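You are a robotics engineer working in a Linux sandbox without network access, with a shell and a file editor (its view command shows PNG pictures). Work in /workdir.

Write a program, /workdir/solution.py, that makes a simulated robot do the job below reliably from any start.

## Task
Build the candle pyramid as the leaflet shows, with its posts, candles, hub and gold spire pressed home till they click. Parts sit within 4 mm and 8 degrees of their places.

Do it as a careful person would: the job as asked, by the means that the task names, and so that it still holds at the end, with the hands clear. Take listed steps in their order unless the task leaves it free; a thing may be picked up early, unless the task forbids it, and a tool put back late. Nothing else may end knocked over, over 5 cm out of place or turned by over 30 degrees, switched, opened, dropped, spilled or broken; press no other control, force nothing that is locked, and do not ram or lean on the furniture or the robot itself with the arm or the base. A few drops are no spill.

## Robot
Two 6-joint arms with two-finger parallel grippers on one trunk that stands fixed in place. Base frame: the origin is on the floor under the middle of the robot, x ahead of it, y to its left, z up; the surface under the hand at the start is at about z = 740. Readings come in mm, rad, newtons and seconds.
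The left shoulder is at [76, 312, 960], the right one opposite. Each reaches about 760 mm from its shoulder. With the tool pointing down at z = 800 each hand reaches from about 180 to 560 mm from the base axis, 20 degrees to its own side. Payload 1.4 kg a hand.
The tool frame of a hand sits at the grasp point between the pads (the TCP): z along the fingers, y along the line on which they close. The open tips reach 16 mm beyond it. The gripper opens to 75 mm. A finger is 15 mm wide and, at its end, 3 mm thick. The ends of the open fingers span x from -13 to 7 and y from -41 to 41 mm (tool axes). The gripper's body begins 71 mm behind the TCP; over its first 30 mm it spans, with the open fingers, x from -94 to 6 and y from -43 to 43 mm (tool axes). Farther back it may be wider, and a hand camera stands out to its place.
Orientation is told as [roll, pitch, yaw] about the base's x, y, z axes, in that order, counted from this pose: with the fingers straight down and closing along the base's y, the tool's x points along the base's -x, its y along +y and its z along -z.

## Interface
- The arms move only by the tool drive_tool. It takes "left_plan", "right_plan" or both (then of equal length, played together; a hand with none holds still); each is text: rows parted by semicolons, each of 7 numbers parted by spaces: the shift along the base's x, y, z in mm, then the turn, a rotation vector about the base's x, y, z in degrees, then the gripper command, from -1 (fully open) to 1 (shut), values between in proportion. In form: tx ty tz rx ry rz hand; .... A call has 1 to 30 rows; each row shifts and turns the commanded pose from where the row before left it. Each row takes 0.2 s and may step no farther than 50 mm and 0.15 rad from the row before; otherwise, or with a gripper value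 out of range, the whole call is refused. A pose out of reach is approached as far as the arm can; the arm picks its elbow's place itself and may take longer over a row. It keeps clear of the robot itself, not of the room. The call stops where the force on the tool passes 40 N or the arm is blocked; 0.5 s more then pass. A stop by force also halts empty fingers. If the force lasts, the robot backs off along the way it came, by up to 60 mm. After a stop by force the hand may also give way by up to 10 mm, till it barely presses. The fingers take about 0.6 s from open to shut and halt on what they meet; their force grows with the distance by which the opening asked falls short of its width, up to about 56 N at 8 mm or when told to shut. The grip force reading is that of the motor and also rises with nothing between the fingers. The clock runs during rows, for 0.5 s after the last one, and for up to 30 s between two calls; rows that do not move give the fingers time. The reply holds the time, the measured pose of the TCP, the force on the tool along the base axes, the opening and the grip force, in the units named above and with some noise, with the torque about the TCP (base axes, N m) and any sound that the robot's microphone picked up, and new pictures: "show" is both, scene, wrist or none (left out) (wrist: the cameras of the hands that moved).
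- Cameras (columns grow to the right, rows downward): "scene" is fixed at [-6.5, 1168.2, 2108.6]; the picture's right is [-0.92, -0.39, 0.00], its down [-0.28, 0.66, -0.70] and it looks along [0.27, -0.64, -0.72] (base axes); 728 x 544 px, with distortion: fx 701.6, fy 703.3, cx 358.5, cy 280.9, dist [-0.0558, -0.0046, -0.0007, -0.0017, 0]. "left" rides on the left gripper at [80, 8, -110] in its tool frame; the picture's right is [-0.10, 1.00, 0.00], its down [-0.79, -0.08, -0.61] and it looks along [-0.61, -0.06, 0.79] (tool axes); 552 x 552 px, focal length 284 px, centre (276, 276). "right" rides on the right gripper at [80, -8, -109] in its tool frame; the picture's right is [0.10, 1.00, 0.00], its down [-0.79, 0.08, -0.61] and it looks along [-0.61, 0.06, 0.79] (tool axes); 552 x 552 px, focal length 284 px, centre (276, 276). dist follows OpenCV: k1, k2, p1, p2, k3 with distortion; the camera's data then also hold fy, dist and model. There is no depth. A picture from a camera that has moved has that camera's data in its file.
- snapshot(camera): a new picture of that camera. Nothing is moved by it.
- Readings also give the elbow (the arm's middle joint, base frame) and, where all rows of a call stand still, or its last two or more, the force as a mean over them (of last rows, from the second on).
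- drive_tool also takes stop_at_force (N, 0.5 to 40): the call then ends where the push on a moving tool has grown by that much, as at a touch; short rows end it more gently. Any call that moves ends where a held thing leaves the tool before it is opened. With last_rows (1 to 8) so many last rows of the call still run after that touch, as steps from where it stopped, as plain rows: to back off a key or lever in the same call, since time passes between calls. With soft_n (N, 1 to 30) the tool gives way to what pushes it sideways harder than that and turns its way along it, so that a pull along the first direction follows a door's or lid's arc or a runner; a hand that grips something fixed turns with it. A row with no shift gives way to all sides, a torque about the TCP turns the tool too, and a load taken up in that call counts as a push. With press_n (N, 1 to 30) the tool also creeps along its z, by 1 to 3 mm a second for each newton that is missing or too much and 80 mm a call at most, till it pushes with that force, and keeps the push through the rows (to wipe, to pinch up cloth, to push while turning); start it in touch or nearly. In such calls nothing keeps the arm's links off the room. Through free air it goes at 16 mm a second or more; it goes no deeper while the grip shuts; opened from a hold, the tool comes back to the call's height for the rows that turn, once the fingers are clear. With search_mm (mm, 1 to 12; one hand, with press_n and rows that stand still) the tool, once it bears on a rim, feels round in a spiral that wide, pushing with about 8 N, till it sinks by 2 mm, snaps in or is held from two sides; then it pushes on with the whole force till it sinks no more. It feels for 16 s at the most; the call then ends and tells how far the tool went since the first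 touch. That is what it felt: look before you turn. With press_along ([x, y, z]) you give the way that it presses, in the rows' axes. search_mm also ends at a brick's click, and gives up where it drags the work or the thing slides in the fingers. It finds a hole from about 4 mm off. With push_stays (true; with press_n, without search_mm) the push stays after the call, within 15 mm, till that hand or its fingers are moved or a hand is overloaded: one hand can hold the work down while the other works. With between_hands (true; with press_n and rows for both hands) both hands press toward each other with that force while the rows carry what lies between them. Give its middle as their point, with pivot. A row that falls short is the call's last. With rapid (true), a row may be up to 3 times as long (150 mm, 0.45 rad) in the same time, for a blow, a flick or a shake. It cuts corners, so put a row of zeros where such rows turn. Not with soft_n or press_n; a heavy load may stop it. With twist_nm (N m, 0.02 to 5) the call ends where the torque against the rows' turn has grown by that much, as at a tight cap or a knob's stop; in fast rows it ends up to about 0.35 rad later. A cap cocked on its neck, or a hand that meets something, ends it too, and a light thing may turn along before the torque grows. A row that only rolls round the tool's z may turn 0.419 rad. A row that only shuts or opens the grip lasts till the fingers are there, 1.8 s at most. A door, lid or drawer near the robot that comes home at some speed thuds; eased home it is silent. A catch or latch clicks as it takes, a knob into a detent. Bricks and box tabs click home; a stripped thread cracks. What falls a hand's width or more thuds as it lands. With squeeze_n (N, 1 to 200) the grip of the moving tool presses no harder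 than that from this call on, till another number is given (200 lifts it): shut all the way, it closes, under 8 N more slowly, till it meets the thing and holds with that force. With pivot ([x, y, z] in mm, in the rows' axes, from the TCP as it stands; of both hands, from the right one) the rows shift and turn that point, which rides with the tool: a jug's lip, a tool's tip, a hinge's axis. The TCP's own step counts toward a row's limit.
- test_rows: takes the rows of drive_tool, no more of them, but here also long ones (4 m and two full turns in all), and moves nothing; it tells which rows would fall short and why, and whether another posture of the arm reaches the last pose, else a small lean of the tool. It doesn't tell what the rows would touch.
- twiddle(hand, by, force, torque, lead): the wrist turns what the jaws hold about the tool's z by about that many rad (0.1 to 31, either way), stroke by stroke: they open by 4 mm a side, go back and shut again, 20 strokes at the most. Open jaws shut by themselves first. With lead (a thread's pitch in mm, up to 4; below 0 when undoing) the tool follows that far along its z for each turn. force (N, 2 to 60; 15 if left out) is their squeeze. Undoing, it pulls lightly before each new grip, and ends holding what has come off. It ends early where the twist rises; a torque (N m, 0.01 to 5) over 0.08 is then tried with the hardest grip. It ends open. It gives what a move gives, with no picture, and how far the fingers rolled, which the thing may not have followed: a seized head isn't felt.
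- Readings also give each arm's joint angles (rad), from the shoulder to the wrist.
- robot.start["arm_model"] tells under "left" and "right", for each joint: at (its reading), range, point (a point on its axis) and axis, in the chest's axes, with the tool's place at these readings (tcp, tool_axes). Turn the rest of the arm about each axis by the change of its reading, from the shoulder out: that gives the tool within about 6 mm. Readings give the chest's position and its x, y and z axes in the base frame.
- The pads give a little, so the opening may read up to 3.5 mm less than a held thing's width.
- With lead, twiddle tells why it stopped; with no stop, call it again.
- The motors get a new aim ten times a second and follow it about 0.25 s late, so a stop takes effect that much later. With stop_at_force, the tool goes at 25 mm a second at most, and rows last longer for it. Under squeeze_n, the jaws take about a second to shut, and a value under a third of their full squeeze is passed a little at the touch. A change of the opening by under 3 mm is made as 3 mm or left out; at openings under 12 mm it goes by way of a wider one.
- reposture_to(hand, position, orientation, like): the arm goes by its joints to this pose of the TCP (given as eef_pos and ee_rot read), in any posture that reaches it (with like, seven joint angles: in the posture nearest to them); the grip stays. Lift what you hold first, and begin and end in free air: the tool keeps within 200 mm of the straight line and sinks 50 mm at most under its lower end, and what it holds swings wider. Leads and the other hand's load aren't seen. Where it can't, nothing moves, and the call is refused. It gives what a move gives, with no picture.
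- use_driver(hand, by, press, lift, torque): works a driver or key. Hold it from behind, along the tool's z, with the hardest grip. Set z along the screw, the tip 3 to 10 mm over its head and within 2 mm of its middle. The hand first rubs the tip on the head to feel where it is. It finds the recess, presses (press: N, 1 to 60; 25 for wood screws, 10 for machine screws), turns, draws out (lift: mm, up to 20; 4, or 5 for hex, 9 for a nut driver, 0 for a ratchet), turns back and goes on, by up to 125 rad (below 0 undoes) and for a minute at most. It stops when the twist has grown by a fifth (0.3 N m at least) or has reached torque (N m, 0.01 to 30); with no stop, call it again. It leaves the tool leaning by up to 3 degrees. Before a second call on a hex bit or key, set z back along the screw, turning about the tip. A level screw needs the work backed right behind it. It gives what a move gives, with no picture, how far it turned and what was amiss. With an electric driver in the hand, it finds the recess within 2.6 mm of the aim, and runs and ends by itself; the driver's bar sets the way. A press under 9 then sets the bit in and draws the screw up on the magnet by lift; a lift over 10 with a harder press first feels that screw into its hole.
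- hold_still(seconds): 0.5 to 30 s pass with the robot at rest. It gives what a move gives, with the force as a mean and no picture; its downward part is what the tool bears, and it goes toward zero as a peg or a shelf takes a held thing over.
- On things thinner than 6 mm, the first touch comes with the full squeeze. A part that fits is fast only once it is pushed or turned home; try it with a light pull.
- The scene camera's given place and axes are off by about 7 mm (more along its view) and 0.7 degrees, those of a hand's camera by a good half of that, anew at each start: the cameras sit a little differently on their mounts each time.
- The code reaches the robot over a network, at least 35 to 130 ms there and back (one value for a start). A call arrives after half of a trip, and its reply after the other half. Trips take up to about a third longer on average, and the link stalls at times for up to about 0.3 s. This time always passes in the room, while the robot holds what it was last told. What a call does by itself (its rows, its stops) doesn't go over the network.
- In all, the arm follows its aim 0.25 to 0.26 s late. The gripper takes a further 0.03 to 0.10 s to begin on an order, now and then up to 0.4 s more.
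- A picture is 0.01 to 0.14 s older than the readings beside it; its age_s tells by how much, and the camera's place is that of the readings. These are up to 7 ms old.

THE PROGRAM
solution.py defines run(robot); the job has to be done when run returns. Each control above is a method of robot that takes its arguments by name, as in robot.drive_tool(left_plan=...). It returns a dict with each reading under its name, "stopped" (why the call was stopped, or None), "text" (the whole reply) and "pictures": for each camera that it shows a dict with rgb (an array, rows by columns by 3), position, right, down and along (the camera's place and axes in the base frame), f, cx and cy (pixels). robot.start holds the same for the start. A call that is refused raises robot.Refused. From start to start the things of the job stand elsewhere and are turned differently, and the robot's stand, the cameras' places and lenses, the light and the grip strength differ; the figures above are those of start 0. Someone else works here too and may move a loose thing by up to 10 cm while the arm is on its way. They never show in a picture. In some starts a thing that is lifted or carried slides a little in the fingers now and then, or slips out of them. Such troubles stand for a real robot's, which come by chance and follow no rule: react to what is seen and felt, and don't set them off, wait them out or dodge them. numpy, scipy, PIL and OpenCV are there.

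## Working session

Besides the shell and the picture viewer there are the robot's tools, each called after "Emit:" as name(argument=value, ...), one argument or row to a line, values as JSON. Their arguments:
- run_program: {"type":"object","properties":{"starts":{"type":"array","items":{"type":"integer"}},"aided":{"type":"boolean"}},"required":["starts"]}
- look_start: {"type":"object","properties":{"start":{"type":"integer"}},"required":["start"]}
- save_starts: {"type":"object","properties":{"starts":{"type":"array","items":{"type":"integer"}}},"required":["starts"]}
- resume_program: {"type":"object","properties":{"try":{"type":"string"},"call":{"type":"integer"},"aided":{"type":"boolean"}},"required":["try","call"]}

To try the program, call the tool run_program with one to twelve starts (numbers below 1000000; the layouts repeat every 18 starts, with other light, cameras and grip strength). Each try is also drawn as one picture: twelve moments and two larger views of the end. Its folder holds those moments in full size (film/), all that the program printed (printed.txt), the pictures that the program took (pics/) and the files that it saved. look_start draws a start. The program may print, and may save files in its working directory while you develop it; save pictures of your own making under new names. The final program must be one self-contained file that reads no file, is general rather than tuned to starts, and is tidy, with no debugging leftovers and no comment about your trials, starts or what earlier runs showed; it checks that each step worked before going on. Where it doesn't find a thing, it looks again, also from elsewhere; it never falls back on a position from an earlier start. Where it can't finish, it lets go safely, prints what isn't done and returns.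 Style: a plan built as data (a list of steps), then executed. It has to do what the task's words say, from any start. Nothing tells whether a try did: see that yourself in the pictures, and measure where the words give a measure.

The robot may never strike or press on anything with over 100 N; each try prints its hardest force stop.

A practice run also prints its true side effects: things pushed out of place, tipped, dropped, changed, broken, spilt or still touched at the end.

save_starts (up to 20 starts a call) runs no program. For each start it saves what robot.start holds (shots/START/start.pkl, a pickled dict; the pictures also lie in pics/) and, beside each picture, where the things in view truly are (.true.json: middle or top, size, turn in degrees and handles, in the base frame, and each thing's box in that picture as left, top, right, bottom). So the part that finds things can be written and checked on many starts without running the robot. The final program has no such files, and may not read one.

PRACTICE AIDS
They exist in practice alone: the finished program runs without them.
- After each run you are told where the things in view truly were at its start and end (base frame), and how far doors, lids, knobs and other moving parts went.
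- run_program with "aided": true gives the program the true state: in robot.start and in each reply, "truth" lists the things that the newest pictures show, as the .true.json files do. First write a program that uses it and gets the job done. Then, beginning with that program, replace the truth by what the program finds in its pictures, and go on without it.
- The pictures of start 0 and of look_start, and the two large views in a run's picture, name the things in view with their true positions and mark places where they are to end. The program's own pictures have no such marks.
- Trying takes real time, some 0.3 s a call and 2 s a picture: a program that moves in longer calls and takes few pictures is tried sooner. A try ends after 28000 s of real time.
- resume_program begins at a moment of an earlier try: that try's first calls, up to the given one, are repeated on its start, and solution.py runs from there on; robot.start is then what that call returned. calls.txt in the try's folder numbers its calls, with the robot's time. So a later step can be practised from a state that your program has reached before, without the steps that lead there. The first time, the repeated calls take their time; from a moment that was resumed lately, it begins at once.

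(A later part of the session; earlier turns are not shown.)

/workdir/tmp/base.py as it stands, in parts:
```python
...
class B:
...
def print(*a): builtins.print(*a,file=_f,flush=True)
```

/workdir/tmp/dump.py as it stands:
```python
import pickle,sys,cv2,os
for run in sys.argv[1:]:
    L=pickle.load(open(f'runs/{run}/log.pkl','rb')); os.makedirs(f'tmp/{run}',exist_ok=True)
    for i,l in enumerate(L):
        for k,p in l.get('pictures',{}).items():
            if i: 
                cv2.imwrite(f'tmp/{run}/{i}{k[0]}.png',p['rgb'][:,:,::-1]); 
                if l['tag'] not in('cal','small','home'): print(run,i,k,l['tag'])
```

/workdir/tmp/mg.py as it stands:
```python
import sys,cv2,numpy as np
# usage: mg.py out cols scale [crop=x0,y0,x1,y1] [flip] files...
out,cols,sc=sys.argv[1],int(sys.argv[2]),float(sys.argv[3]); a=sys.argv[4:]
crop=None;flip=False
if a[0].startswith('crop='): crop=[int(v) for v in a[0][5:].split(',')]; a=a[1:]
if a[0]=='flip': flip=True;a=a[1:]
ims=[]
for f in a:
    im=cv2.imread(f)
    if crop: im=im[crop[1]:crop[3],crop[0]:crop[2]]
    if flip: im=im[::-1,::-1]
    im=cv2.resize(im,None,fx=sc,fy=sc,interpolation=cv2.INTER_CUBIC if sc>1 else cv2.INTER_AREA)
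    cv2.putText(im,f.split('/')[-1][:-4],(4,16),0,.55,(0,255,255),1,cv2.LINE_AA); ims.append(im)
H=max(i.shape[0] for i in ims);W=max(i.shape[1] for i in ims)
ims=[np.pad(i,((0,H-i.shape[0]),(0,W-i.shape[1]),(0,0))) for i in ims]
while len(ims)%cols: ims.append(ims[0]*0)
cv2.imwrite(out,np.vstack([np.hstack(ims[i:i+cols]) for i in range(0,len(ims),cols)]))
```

Emit:
run_program(
  starts=[6,8],
  aided=true,
)

```text
start 6: the program ran to its end; ended at 195 s after 103 calls; force stops 0; side effects: none; picture: runs/006_start6/film.png
truly, at the start (base frame, mm): pyramid base middle [468.0, -52.0, 772.0], turned -94.0 degrees; turntable middle [548.0, 168.0, 821.0], turned -90.0 degrees; little fir middle [475.0, 330.0, 767.0], turned -91.0 degrees; little fir middle [431.0, 268.0, 767.0], turned -90.0 degrees; little toadstool middle [443.0, 167.0, 760.0], turned -125.0 degrees; crown plate middle [556.0, -275.0, 745.0], turned -81.0 degrees; fan vane middle [384.0, -200.0, 766.0], turned 2.0 degrees; fan vane middle [386.0, -246.0, 766.0], turned 2.0 degrees; fan vane middle [388.0, -292.0, 766.0], turned 2.0 degrees; fan vane middle [390.0, -338.0, 766.0], turned 2.0 degrees; fan vane middle [392.0, -384.0, 766.0], turned 2.0 degrees; fan vane middle [394.0, -430.0, 766.0], turned 2.0 degrees; turned post middle [637.0, 381.0, 821.0], turned -92.0 degrees; red candle middle [577.0, 384.0, 781.0], turned -92.0 degrees; turned post middle [634.0, 326.0, 821.0], turned -92.0 degrees; red candle middle [574.0, 329.0, 781.0], turned -92.0 degrees
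truly, at the end (base frame, mm): pyramid base middle [468.0, -52.0, 772.0], turned -94.0 degrees; turntable middle [548.0, 168.0, 821.0], turned -90.0 degrees; little fir middle [475.0, 330.0, 767.0], turned -91.0 degrees; little fir middle [431.0, 268.0, 767.0], turned -90.0 degrees; little toadstool middle [443.0, 167.0, 760.0], turned -125.0 degrees; crown plate middle [556.0, -275.0, 745.0], turned -81.0 degrees; fan vane middle [384.0, -200.0, 766.0], turned 2.0 degrees; fan vane middle [386.0, -246.0, 766.0], turned 2.0 degrees; fan vane middle [388.0, -292.0, 766.0], turned 2.0 degrees; fan vane middle [390.0, -338.0, 766.0], turned 2.0 degrees; fan vane middle [392.0, -384.0, 766.0], turned 2.0 degrees; fan vane middle [394.0, -430.0, 766.0], turned 2.0 degrees; turned post middle [637.0, 381.0, 821.0], turned -92.0 degrees; red candle middle [577.0, 384.0, 781.0], turned -92.0 degrees; turned post middle [634.0, 326.0, 821.0], turned -92.0 degrees; red candle middle [578.0, 328.0, 781.0], turned -92.0 degrees

start 8: the program ran to its end; ended at 169 s after 94 calls; force stops 0; side effects: none; picture: runs/006_start8/film.png
truly, at the start (base frame, mm): pyramid base middle [476.0, -102.0, 772.0], turned -77.0 degrees; turntable middle [607.0, 95.0, 821.0], turned -77.0 degrees; little fir middle [432.0, 292.0, 767.0], turned -94.0 degrees; little fir middle [389.0, 166.0, 767.0], turned -106.0 degrees; little toadstool middle [412.0, 62.0, 760.0], turned -81.0 degrees; crown plate middle [647.0, -337.0, 745.0], turned -88.0 degrees; fan vane middle [387.0, -275.0, 766.0], turned 11.0 degrees; fan vane middle [395.0, -321.0, 766.0], turned 11.0 degrees; fan vane middle [404.0, -366.0, 766.0], turned 11.0 degrees; fan vane middle [414.0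, -411.0, 766.0], turned 11.0 degrees; fan vane middle [423.0, -456.0, 766.0], turned 11.0 degrees; fan vane middle [432.0, -501.0, 766.0], turned 11.0 degrees; turned post middle [550.0, 362.0, 821.0], turned -64.0 degrees; red candle middle [496.0, 336.0, 781.0], turned -64.0 degrees; turned post middle [574.0, 312.0, 821.0], turned -64.0 degrees; red candle middle [520.0, 286.0, 781.0], turned -64.0 degrees
truly, at the end (base frame, mm): pyramid base middle [476.0, -102.0, 772.0], turned -77.0 degrees; turntable middle [607.0, 95.0, 821.0], turned -77.0 degrees; little fir middle [432.0, 292.0, 767.0], turned -94.0 degrees; little fir middle [389.0, 166.0, 767.0], turned -106.0 degrees; little toadstool middle [412.0, 62.0, 760.0], turned -81.0 degrees; crown plate middle [647.0, -337.0, 745.0], turned -88.0 degrees; fan vane middle [387.0, -275.0, 766.0], turned 11.0 degrees; fan vane middle [395.0, -321.0, 766.0], turned 11.0 degrees; fan vane middle [404.0, -366.0, 766.0], turned 11.0 degrees; fan vane middle [414.0, -411.0, 766.0], turned 11.0 degrees; fan vane middle [423.0, -456.0, 766.0], turned 11.0 degrees; fan vane middle [432.0, -501.0, 766.0], turned 11.0 degrees; turned post middle [550.0, 362.0, 821.0], turned -64.0 degrees; red candle middle [496.0, 336.0, 781.0], turned -64.0 degrees; turned post middle [574.0, 312.0, 821.0], turned -64.0 degrees; red candle middle [520.0, 286.0, 781.0], turned -64.0 degrees
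```

View /workdir/tmp/a.png

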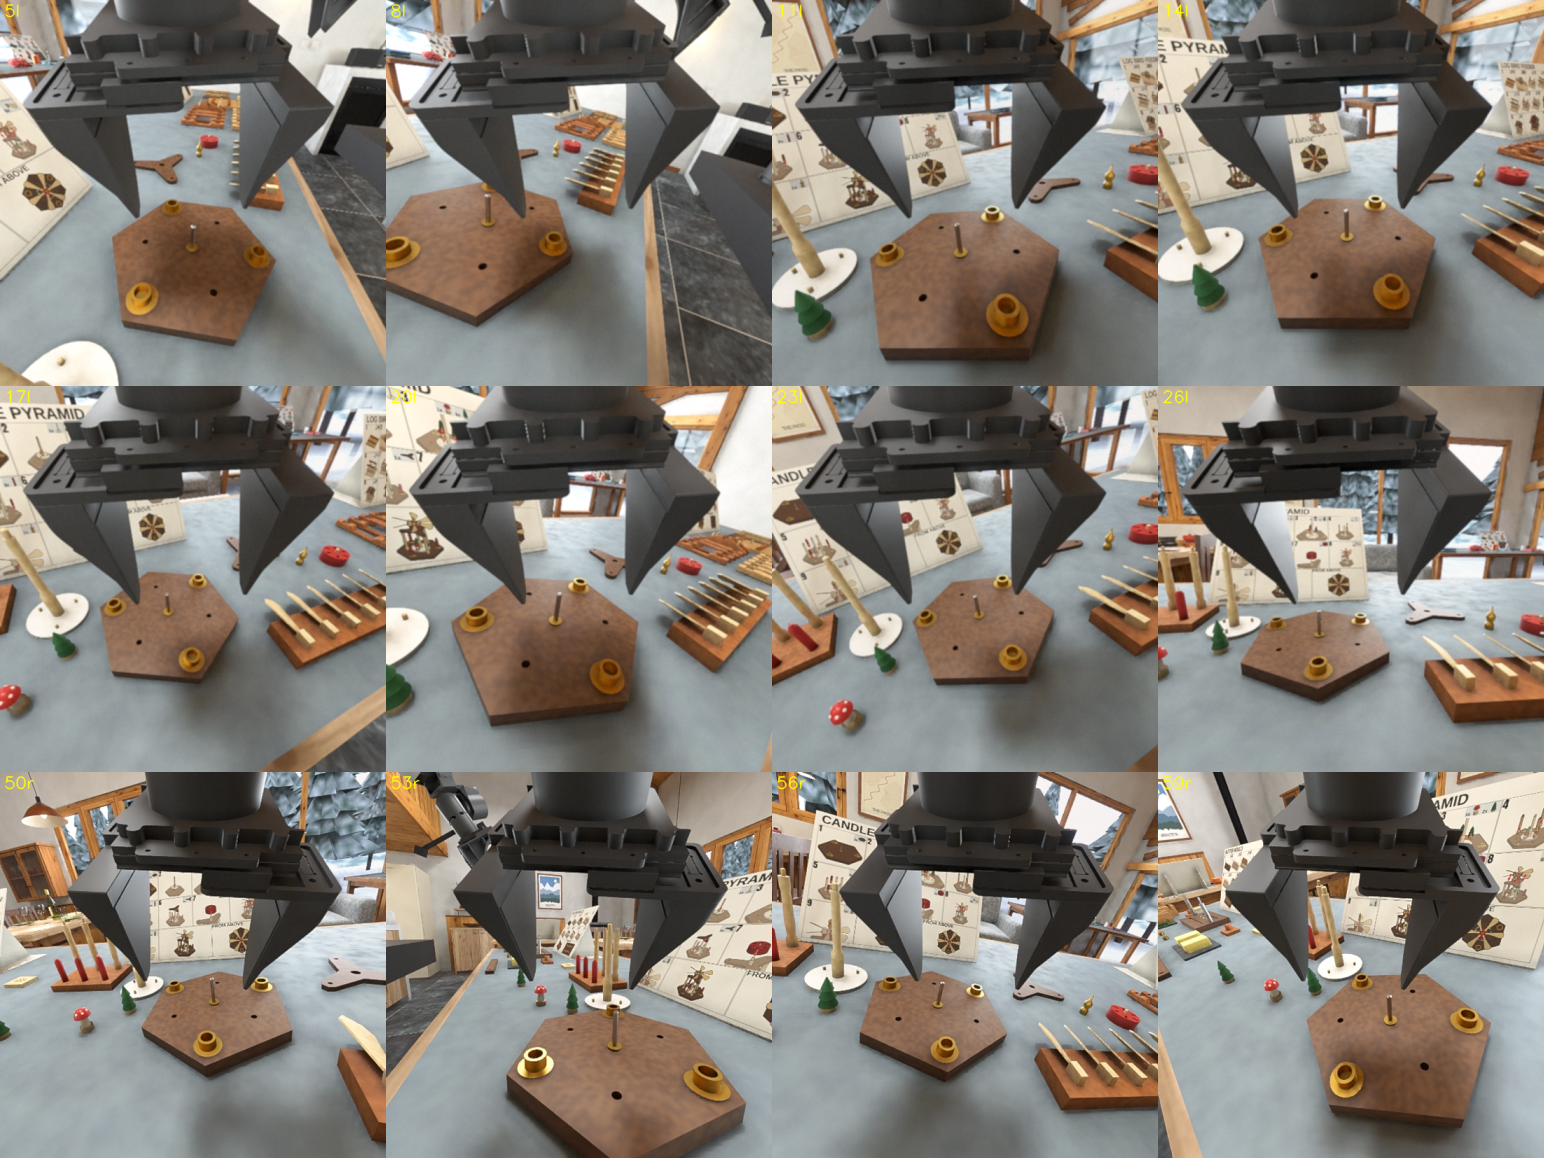

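```bash
cd /workdir; python3 tmp/dump.py 006_start6 006_start8 | grep -v grip | awk '{printf "%s %s%s %s %s %s %s| ", substr($1,10),$2,substr($3,1,1),$4,$5,$6,$7}'; cd tmp; python3 mg.py a.png 6 .5 crop=0,0,552,400 flip $(ls 006_start6/*.png | sort -t/ -k2 -n | head -30)
```

```text
6 5l ('turntable', 14, 0) | 6 8l ('turntable', 14, -30) | 6 11l ('turntable', 42, 0) | 6 14l ('turntable', 42, -30) | 6 17l ('little fir', 14, 0)| 6 20l ('little fir', 14, -30)| 6 23l ('little fir', 42, -30)| 6 26l ('little fir', 42, 30)| 6 29l ('little fir', 65, -30)| 6 32l ('little toadstool', 14, -30)| 6 35l ('turned post', 14, 0)| 6 38l ('turned post', 14, -30)| 6 41l ('turned post', 42, 0)| 6 44l ('turned post', 42, -30)| 6 47l ('red candle', 14, -30)| 6 50l ('red candle', 14, -55)| 6 56r ('crown plate', 42, 0)| 6 59r ('crown plate', 42, -30)| 6 62r ('crown plate', 65, 0)| 6 65r ('fan vane', 14, 0)| 6 68r ('fan vane', 14, -30)| 6 71r ('fan vane', 42, -55)| 6 74r ('hub', 42, 0) | 6 77r ('hub', 42, -30) | 6 80r ('hub', 65, 0) | 6 83r ('spire', 14, -55) | 6 86r ('spire', 42, 0) | 6 89r ('spire', 42, -30) | 6 92r ('spire', 65, 0) | 8 5l ('turntable', 14, 0) | 8 8l ('turntable', 14, -30) | 8 11l ('turntable', 42, 0) | 8 14l ('turntable', 42, -30) | 8 17l ('little fir', 14, -30)| 8 20l ('little fir', 14, -55)| 8 23l ('little fir', 42, -55)| 8 26l ('little fir', 65, -55)| 8 29l ('little toadstool', 14, 55)| 8 32l ('little toadstool', 42, 55)| 8 35l ('little toadstool', 65, 55)| 8 38l ('turned post', 14, 0)| 8 41l ('turned post', 14, -30)| 8 44l ('turned post', 42, 0)| 8 47l ('turned post', 42, -30)| 8 50l ('turned post', 65, 0)| 8 53l ('red candle', 14, 0)| 8 56l ('red candle', 14, -30)| 8 59l ('red candle', 42, -55)| 8 65r ('fan vane', 14, 0)| 8 68r ('fan vane', 14, -30)| 8 71r ('fan vane', 42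, 0)| 8 74r ('fan vane', 42, -30)| 8 77r ('hub', 42, 0) | 8 80r ('hub', 42, -30) | 8 83r ('spire', 14, -55) | 
```

View /workdir/tmp/a.png

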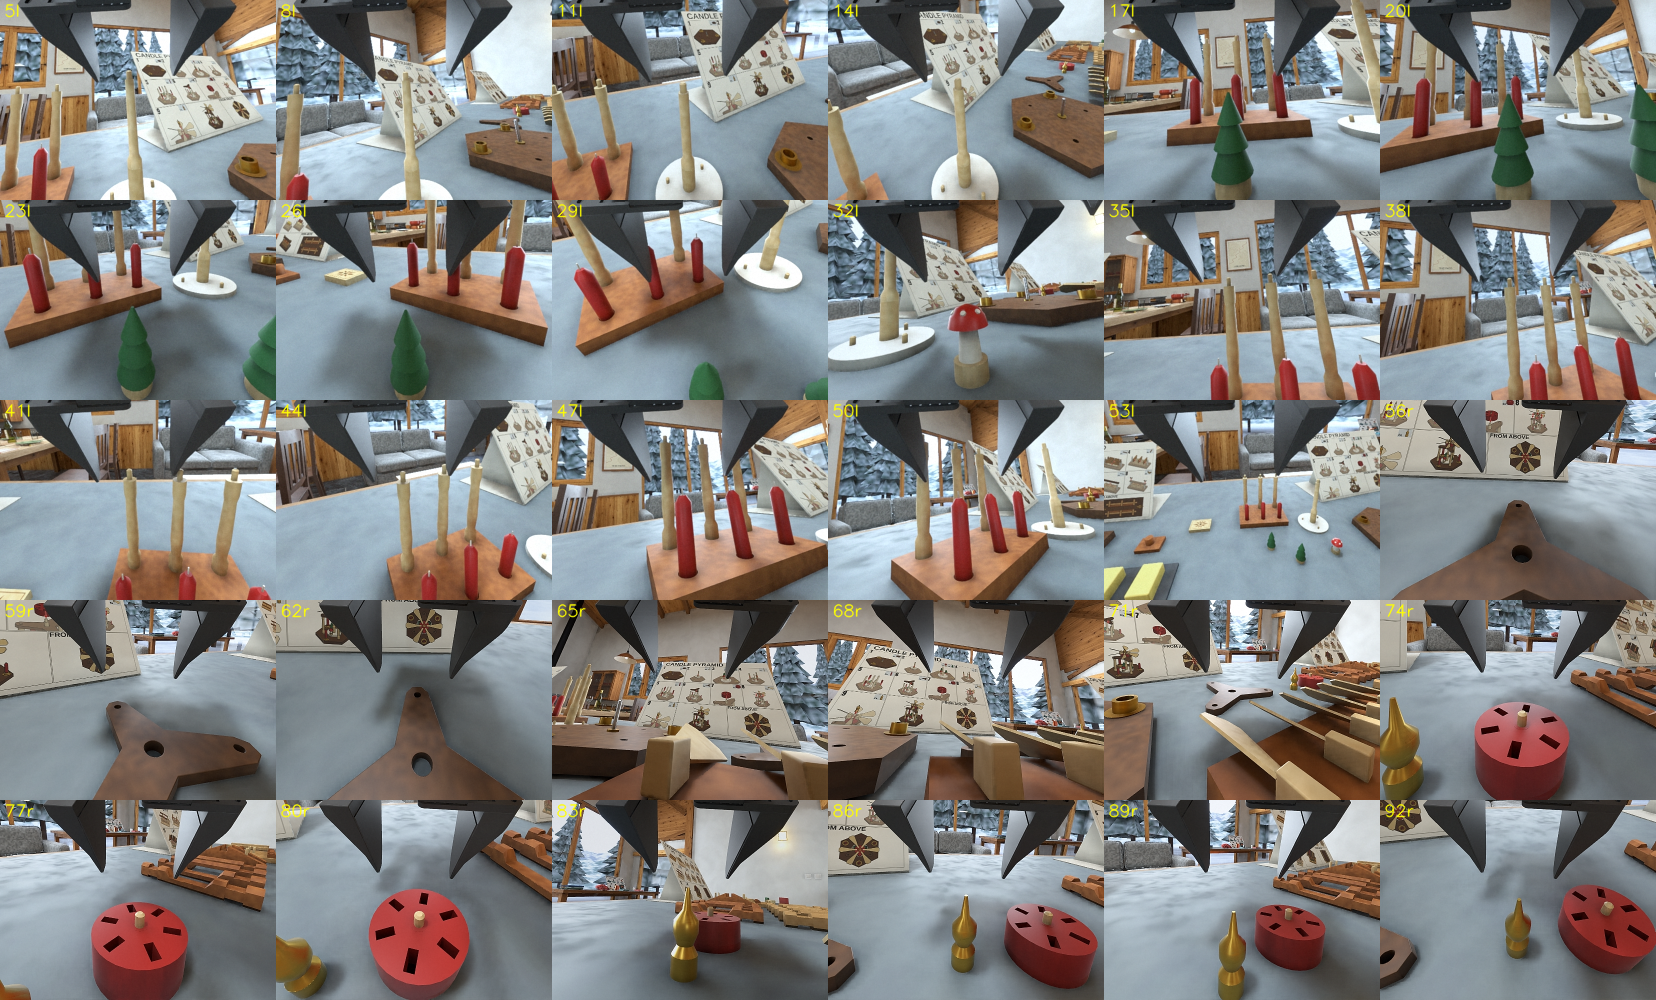

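```bash
cd /workdir; cat > tmp/m1.py <<'E'
import numpy as np,cv2,pickle
K=np.array([[283.8,0,275.5],[0,283.8,275.5],[0,0,1.]])
def fl(p,ox=552): return np.array([[551-(x-ox),551-y] for x,y in p],float)
uv=fl([(815,303),(917,340),(968,475),(681,511),(710,354)])
X=np.array([[115*np.cos(a),115*np.sin(a),0] for a in np.radians([0,-60,-120,120,60])])
ok,r,t=cv2.solvePnP(X,uv,K,None,flags=cv2.SOLVEPNP_SQPNP); r,t=cv2.solvePnPRefineLM(X,uv,K,None,r,t)
print((cv2.projectPoints(X,r,t,K,None)[0][:,0]-uv).round(1))
R=cv2.Rodrigues(r)[0]; c=-R.T@t.ravel(); print(c)
def hit(uv,z=0):
    d=R.T@np.linalg.inv(K)@np.r_[uv,1]; return c+d*(z-c[2])/d[2]
for p in fl([(818,339),(902,445),(750,460),(734,364),(898,355),(825,406)]):
    h=hit(p); print(h.round(1),np.hypot(*h[:2]).round(1))
L=pickle.load(open('runs/003_start2/log.pkl','rb')); P=L[8]['pictures']['right']; print(P['position'],P['along'],R[2])
S=5;xs=np.arange(-125,125,1/S); G=np.stack(np.meshgrid(-xs,-xs)[::-1]+(np.zeros((len(xs),)*2),),-1)
m=cv2.projectPoints(G.reshape(-1,3),r,t,K,None)[0].reshape(len(xs),len(xs),2).astype('f4')
im=cv2.remap(P['rgb'][:,:,::-1],m[...,0],m[...,1],cv2.INTER_CUBIC)
for k in range(0,250,10): im[(k+5)*S,::3]=(0,255,255); im[::3,(k+5)*S]=(0,255,255)
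cv2.imwrite('tmp/a.png',im[:950,150:1100])
E
python3 tmp/m1.py
cat > tmp/side.py <<'E'
import numpy as np,cv2,pickle
def side(run,i,top,bot,H,z0,W=30,S=6,grid=True):
    """top,bot: pixel (flipped, crop-free) of the axis' top and of the foot's middle; rectify on the plane through the axis"""
    L=pickle.load(open(f'runs/{run}/log.pkl','rb')); P=list(L[i]['pictures'].values())[0]
    R=np.array([P['right'],P['down'],P['along']])
    ray=lambda p:R.T@np.array([(551-p[0]-275.5)/283.8,(551-p[1]-275.5)/283.8,1])
    a,b=ray(top),ray(bot)
    up=np.array([0,0,1.]); n=np.cross(a,b); n/=np.linalg.norm(n); up-=n*(n@up); up/=np.linalg.norm(up)
    s=np.linalg.lstsq(np.c_[a,-b],up*H,rcond=None)[0]; B=b*s[1]
    xs=np.arange(-W/2,W/2,1/S); zs=np.arange(z0+H+6,z0-14,-1/S)
    G=B+xs[None,:,None]*n+(zs[:,None,None]-z0)*up; C=G@R.T
    m=(C[...,:2]/C[...,2:]*283.8+275.5).astype('f4')
    im=cv2.remap(P['rgb'][:,:,::-1],m[...,0],m[...,1],cv2.INTER_CUBIC)
    for z in range(-10,200,5):
        k=int(round((zs[0]-z)*S))
        if 0<=k<len(zs):
            im[k,::(2 if z%10==0 else 6)]=(0,255,255)
            if z%10==0: cv2.putText(im,str(z),(0,k-2),0,.4,(0,255,255))
    for x in range(-50,51,5):
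        k=int(round((x+W/2)*S))
        if 0<=k<len(xs): im[::4,k]=(0,255,255)
    print(run,i,'dist',np.linalg.norm(B).round(),'elev',np.degrees(np.arcsin(-B@up/np.linalg.norm(B))).round())
    return im
def save(ims,f='tmp/b.png'):
    H=max(i.shape[0] for i in ims); cv2.imwrite(f,np.hstack([np.pad(i,((H-i.shape[0],0),(0,6),(0,0))) for i in ims]))
E
cd tmp; python3 mg.py c.png 3 1 flip 006_start6/{17l,32l,47l,83r,8l,35l}.png
```

```text
[[ 1.   1. ]
 [ 1.1 -0.2]
 [-0.2 -0.1]
 [ 0.6 -0.5]
 [-2.5  0.3]]
[-93.35894472  20.26457282 242.15185922]
[66.3 -0.4  0. ] 66.3
[-33.8 -56.8  -0. ] 66.1
[-32.7  57.6   0. ] 66.3
[45.3 78.5  0. ] 90.6
[ 42.4 -76.2   0. ] 87.2
[ 0.6 -0.7  0. ] 0.9
[ 399.   -63.9 1007.9] [ 0.7678  0.0637 -0.6376] [ 0.71399168 -0.11450121 -0.69072814]
```

View /workdir/tmp/a.png

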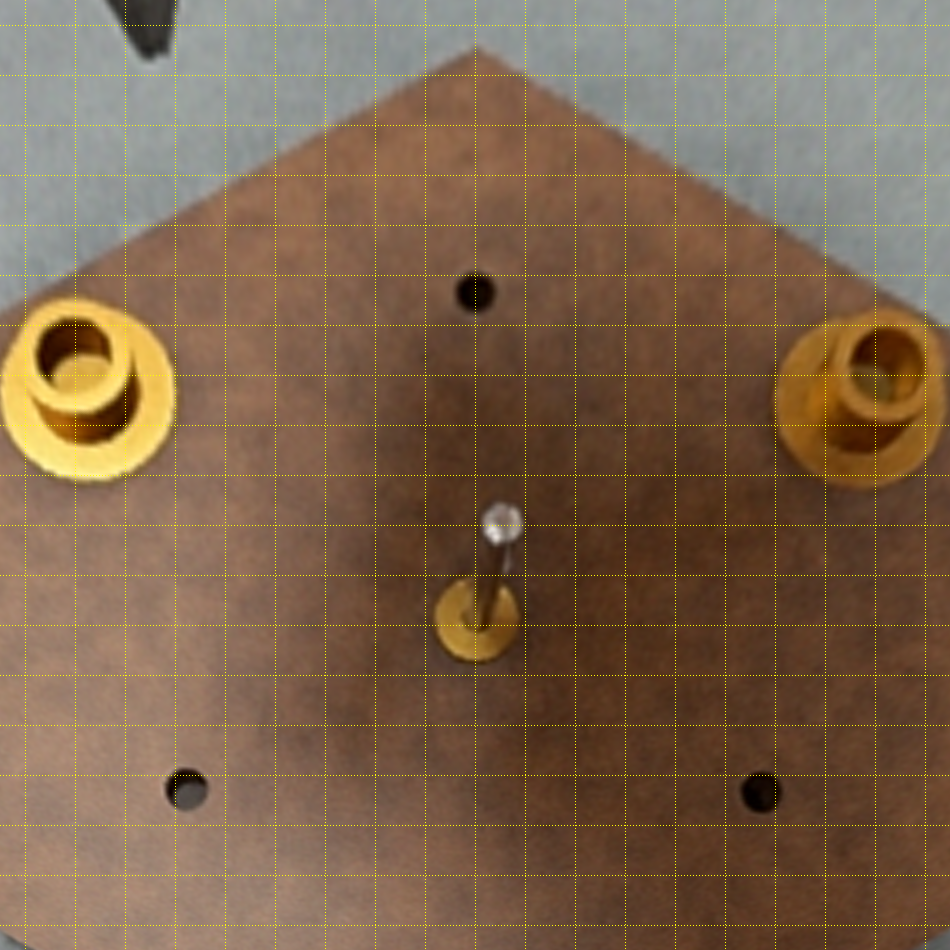

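View /workdir/tmp/c.png

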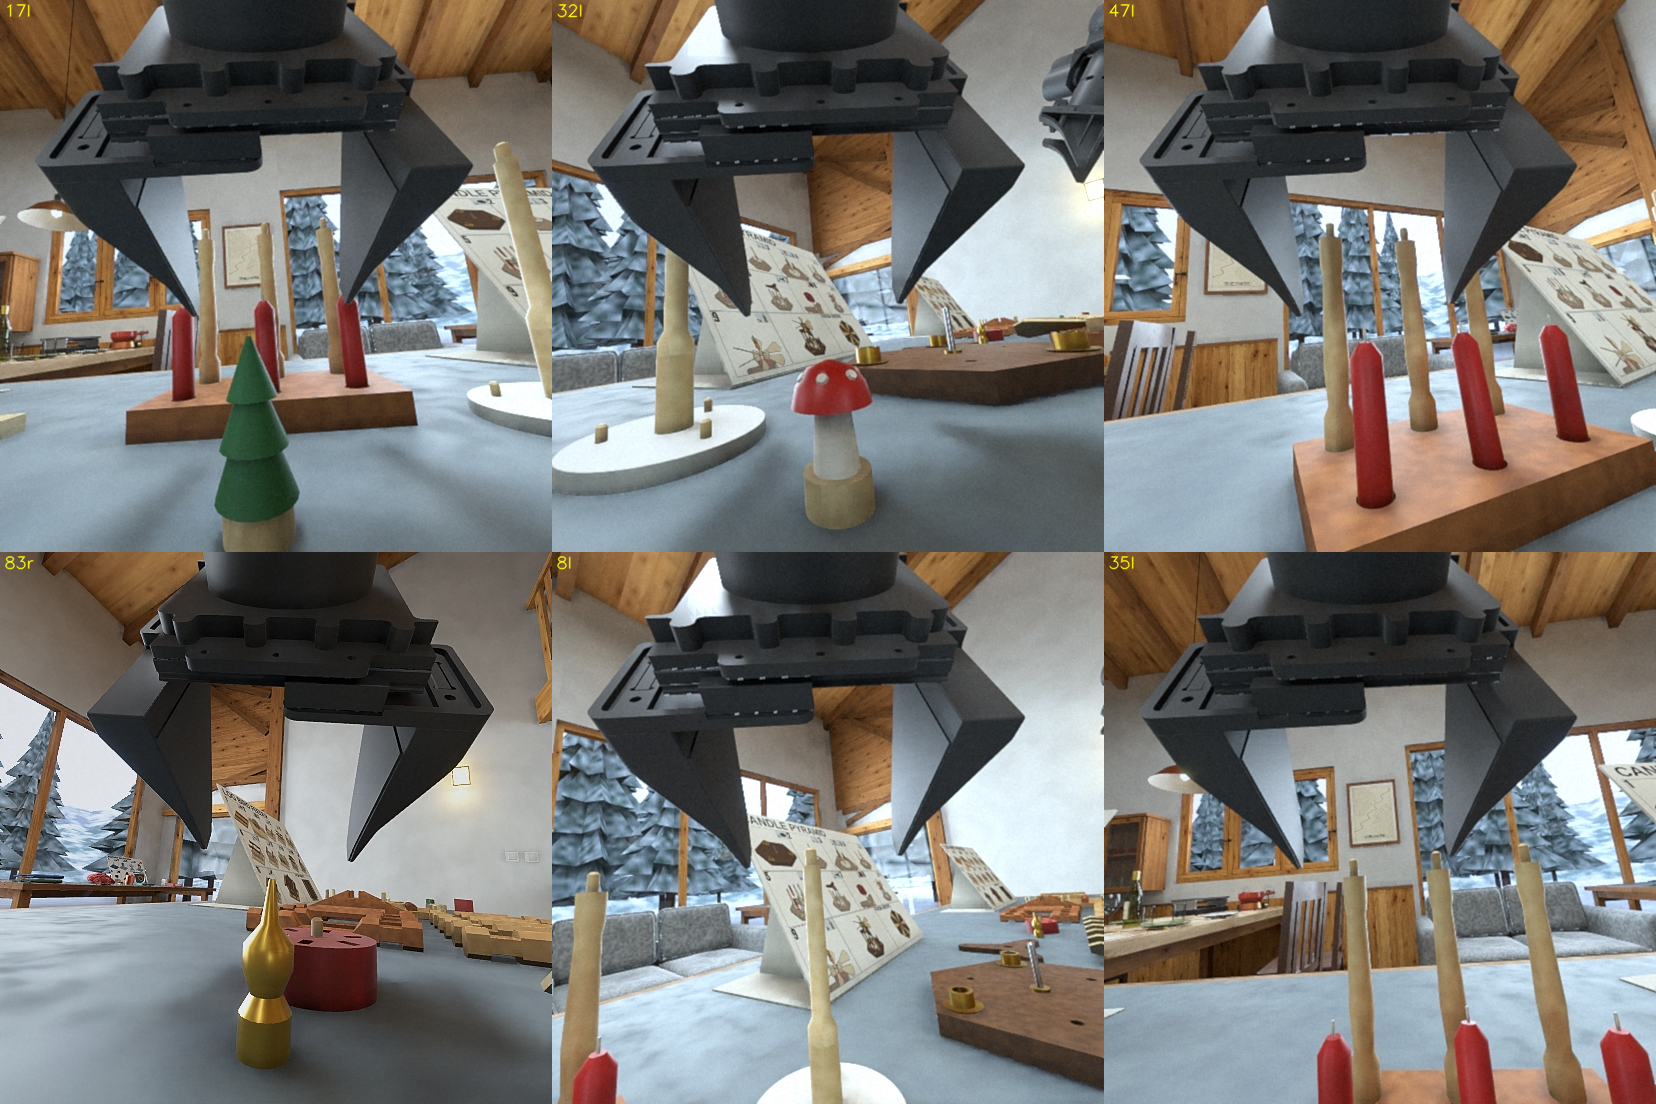

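```bash
cd /workdir; cat > tmp/m2.py <<'E'
import sys; sys.path.insert(0,'tmp')
from side import *
r='006_start6'
ims=[side(r,17,(249,335),(259,548),54,0,36),side(r,32,(829-552,361),(840-552,509),41,0,36),side(r,83,(270,879-552),(263,1053-552),48,0,30),
 side(r,47,(1365-1104,342),(1376-1104,497),46,14,30),side(r,47,(1329-1104,224),(1339-1104,444),135,12,30),side(r,17,(501,143),(560,400),154,8,30),side(r,8,(811-552,847-552),(828-552,1112-552),154,8,30)]
save(ims)
E
python3 tmp/m2.py; cd tmp; python3 mg.py c.png 3 1.5 crop=90,0,460,250 flip 006_start6/{62r,80r,11l}.png 006_start8/{71r,74r,50l}.png;  python3 -c "
import pickle
for r in ('006_start6','006_start8'):
  L=pickle.load(open(f'../runs/{r}/log.pkl','rb'))
  S={}
  for l in L:
    for t in l['truth']: S[t['name']]=t
  for k,t in S.items(): print(k,t['centre'],t['size'],t['yaw'],t['foot_top_z'],{a:b for a,b in t.items() if a not in('name','centre','size','yaw','foot_top_z','tilt','box')})
"
```

```text
006_start6 17 dist 102.0 elev 31.0
006_start6 32 dist 106.0 elev 27.0
006_start6 83 dist 102.0 elev 27.0
006_start6 47 dist 109.0 elev 25.0
006_start6 47 dist 190.0 elev 17.0
006_start6 17 dist 225.0 elev 12.0
006_start6 8 dist 231.0 elev 33.0
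pyramid base [468.0, -52.0, 772.0] [199.0, 230.0, 64.0] -94.0 [740.0, 804.0] {}
turntable [548.0, 168.0, 821.0] [92.0, 92.0, 162.0] -90.0 [740.0, 902.0] {}
little fir [431.0, 268.0, 767.0] [24.0, 24.0, 54.0] -90.0 [740.0, 794.0] {}
little toadstool [443.0, 167.0, 760.0] [25.0, 25.0, 41.0] -125.0 [740.0, 781.0] {}
crown plate [556.0, -275.0, 745.0] [142.0, 124.0, 10.0] -81.0 [740.0, 750.0] {}
fan vane [394.0, -430.0, 766.0] [91.0, 36.0, 40.0] 2.0 [744.0, 789.0] {}
turned post [634.0, 326.0, 821.0] [18.0, 18.0, 147.0] -92.0 [748.0, 895.0] {}
red candle [578.0, 328.0, 781.0] [14.0, 14.0, 70.0] -92.0 [746.0, 817.0] {}
pyramid base [476.0, -102.0, 772.0] [199.0, 230.0, 64.0] -77.0 [740.0, 804.0] {}
turntable [607.0, 95.0, 821.0] [92.0, 92.0, 162.0] -77.0 [740.0, 902.0] {}
little fir [389.0, 166.0, 767.0] [24.0, 24.0, 54.0] -106.0 [740.0, 794.0] {}
little toadstool [412.0, 62.0, 760.0] [25.0, 25.0, 41.0] -81.0 [740.0, 781.0] {}
crown plate [647.0, -337.0, 745.0] [142.0, 124.0, 10.0] -88.0 [740.0, 750.0] {}
fan vane [432.0, -501.0, 766.0] [91.0, 36.0, 40.0] 11.0 [744.0, 789.0] {}
turned post [574.0, 312.0, 821.0] [18.0, 18.0, 147.0] -64.0 [748.0, 895.0] {}
red candle [520.0, 286.0, 781.0] [14.0, 14.0, 70.0] -64.0 [746.0, 816.0] {}
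```

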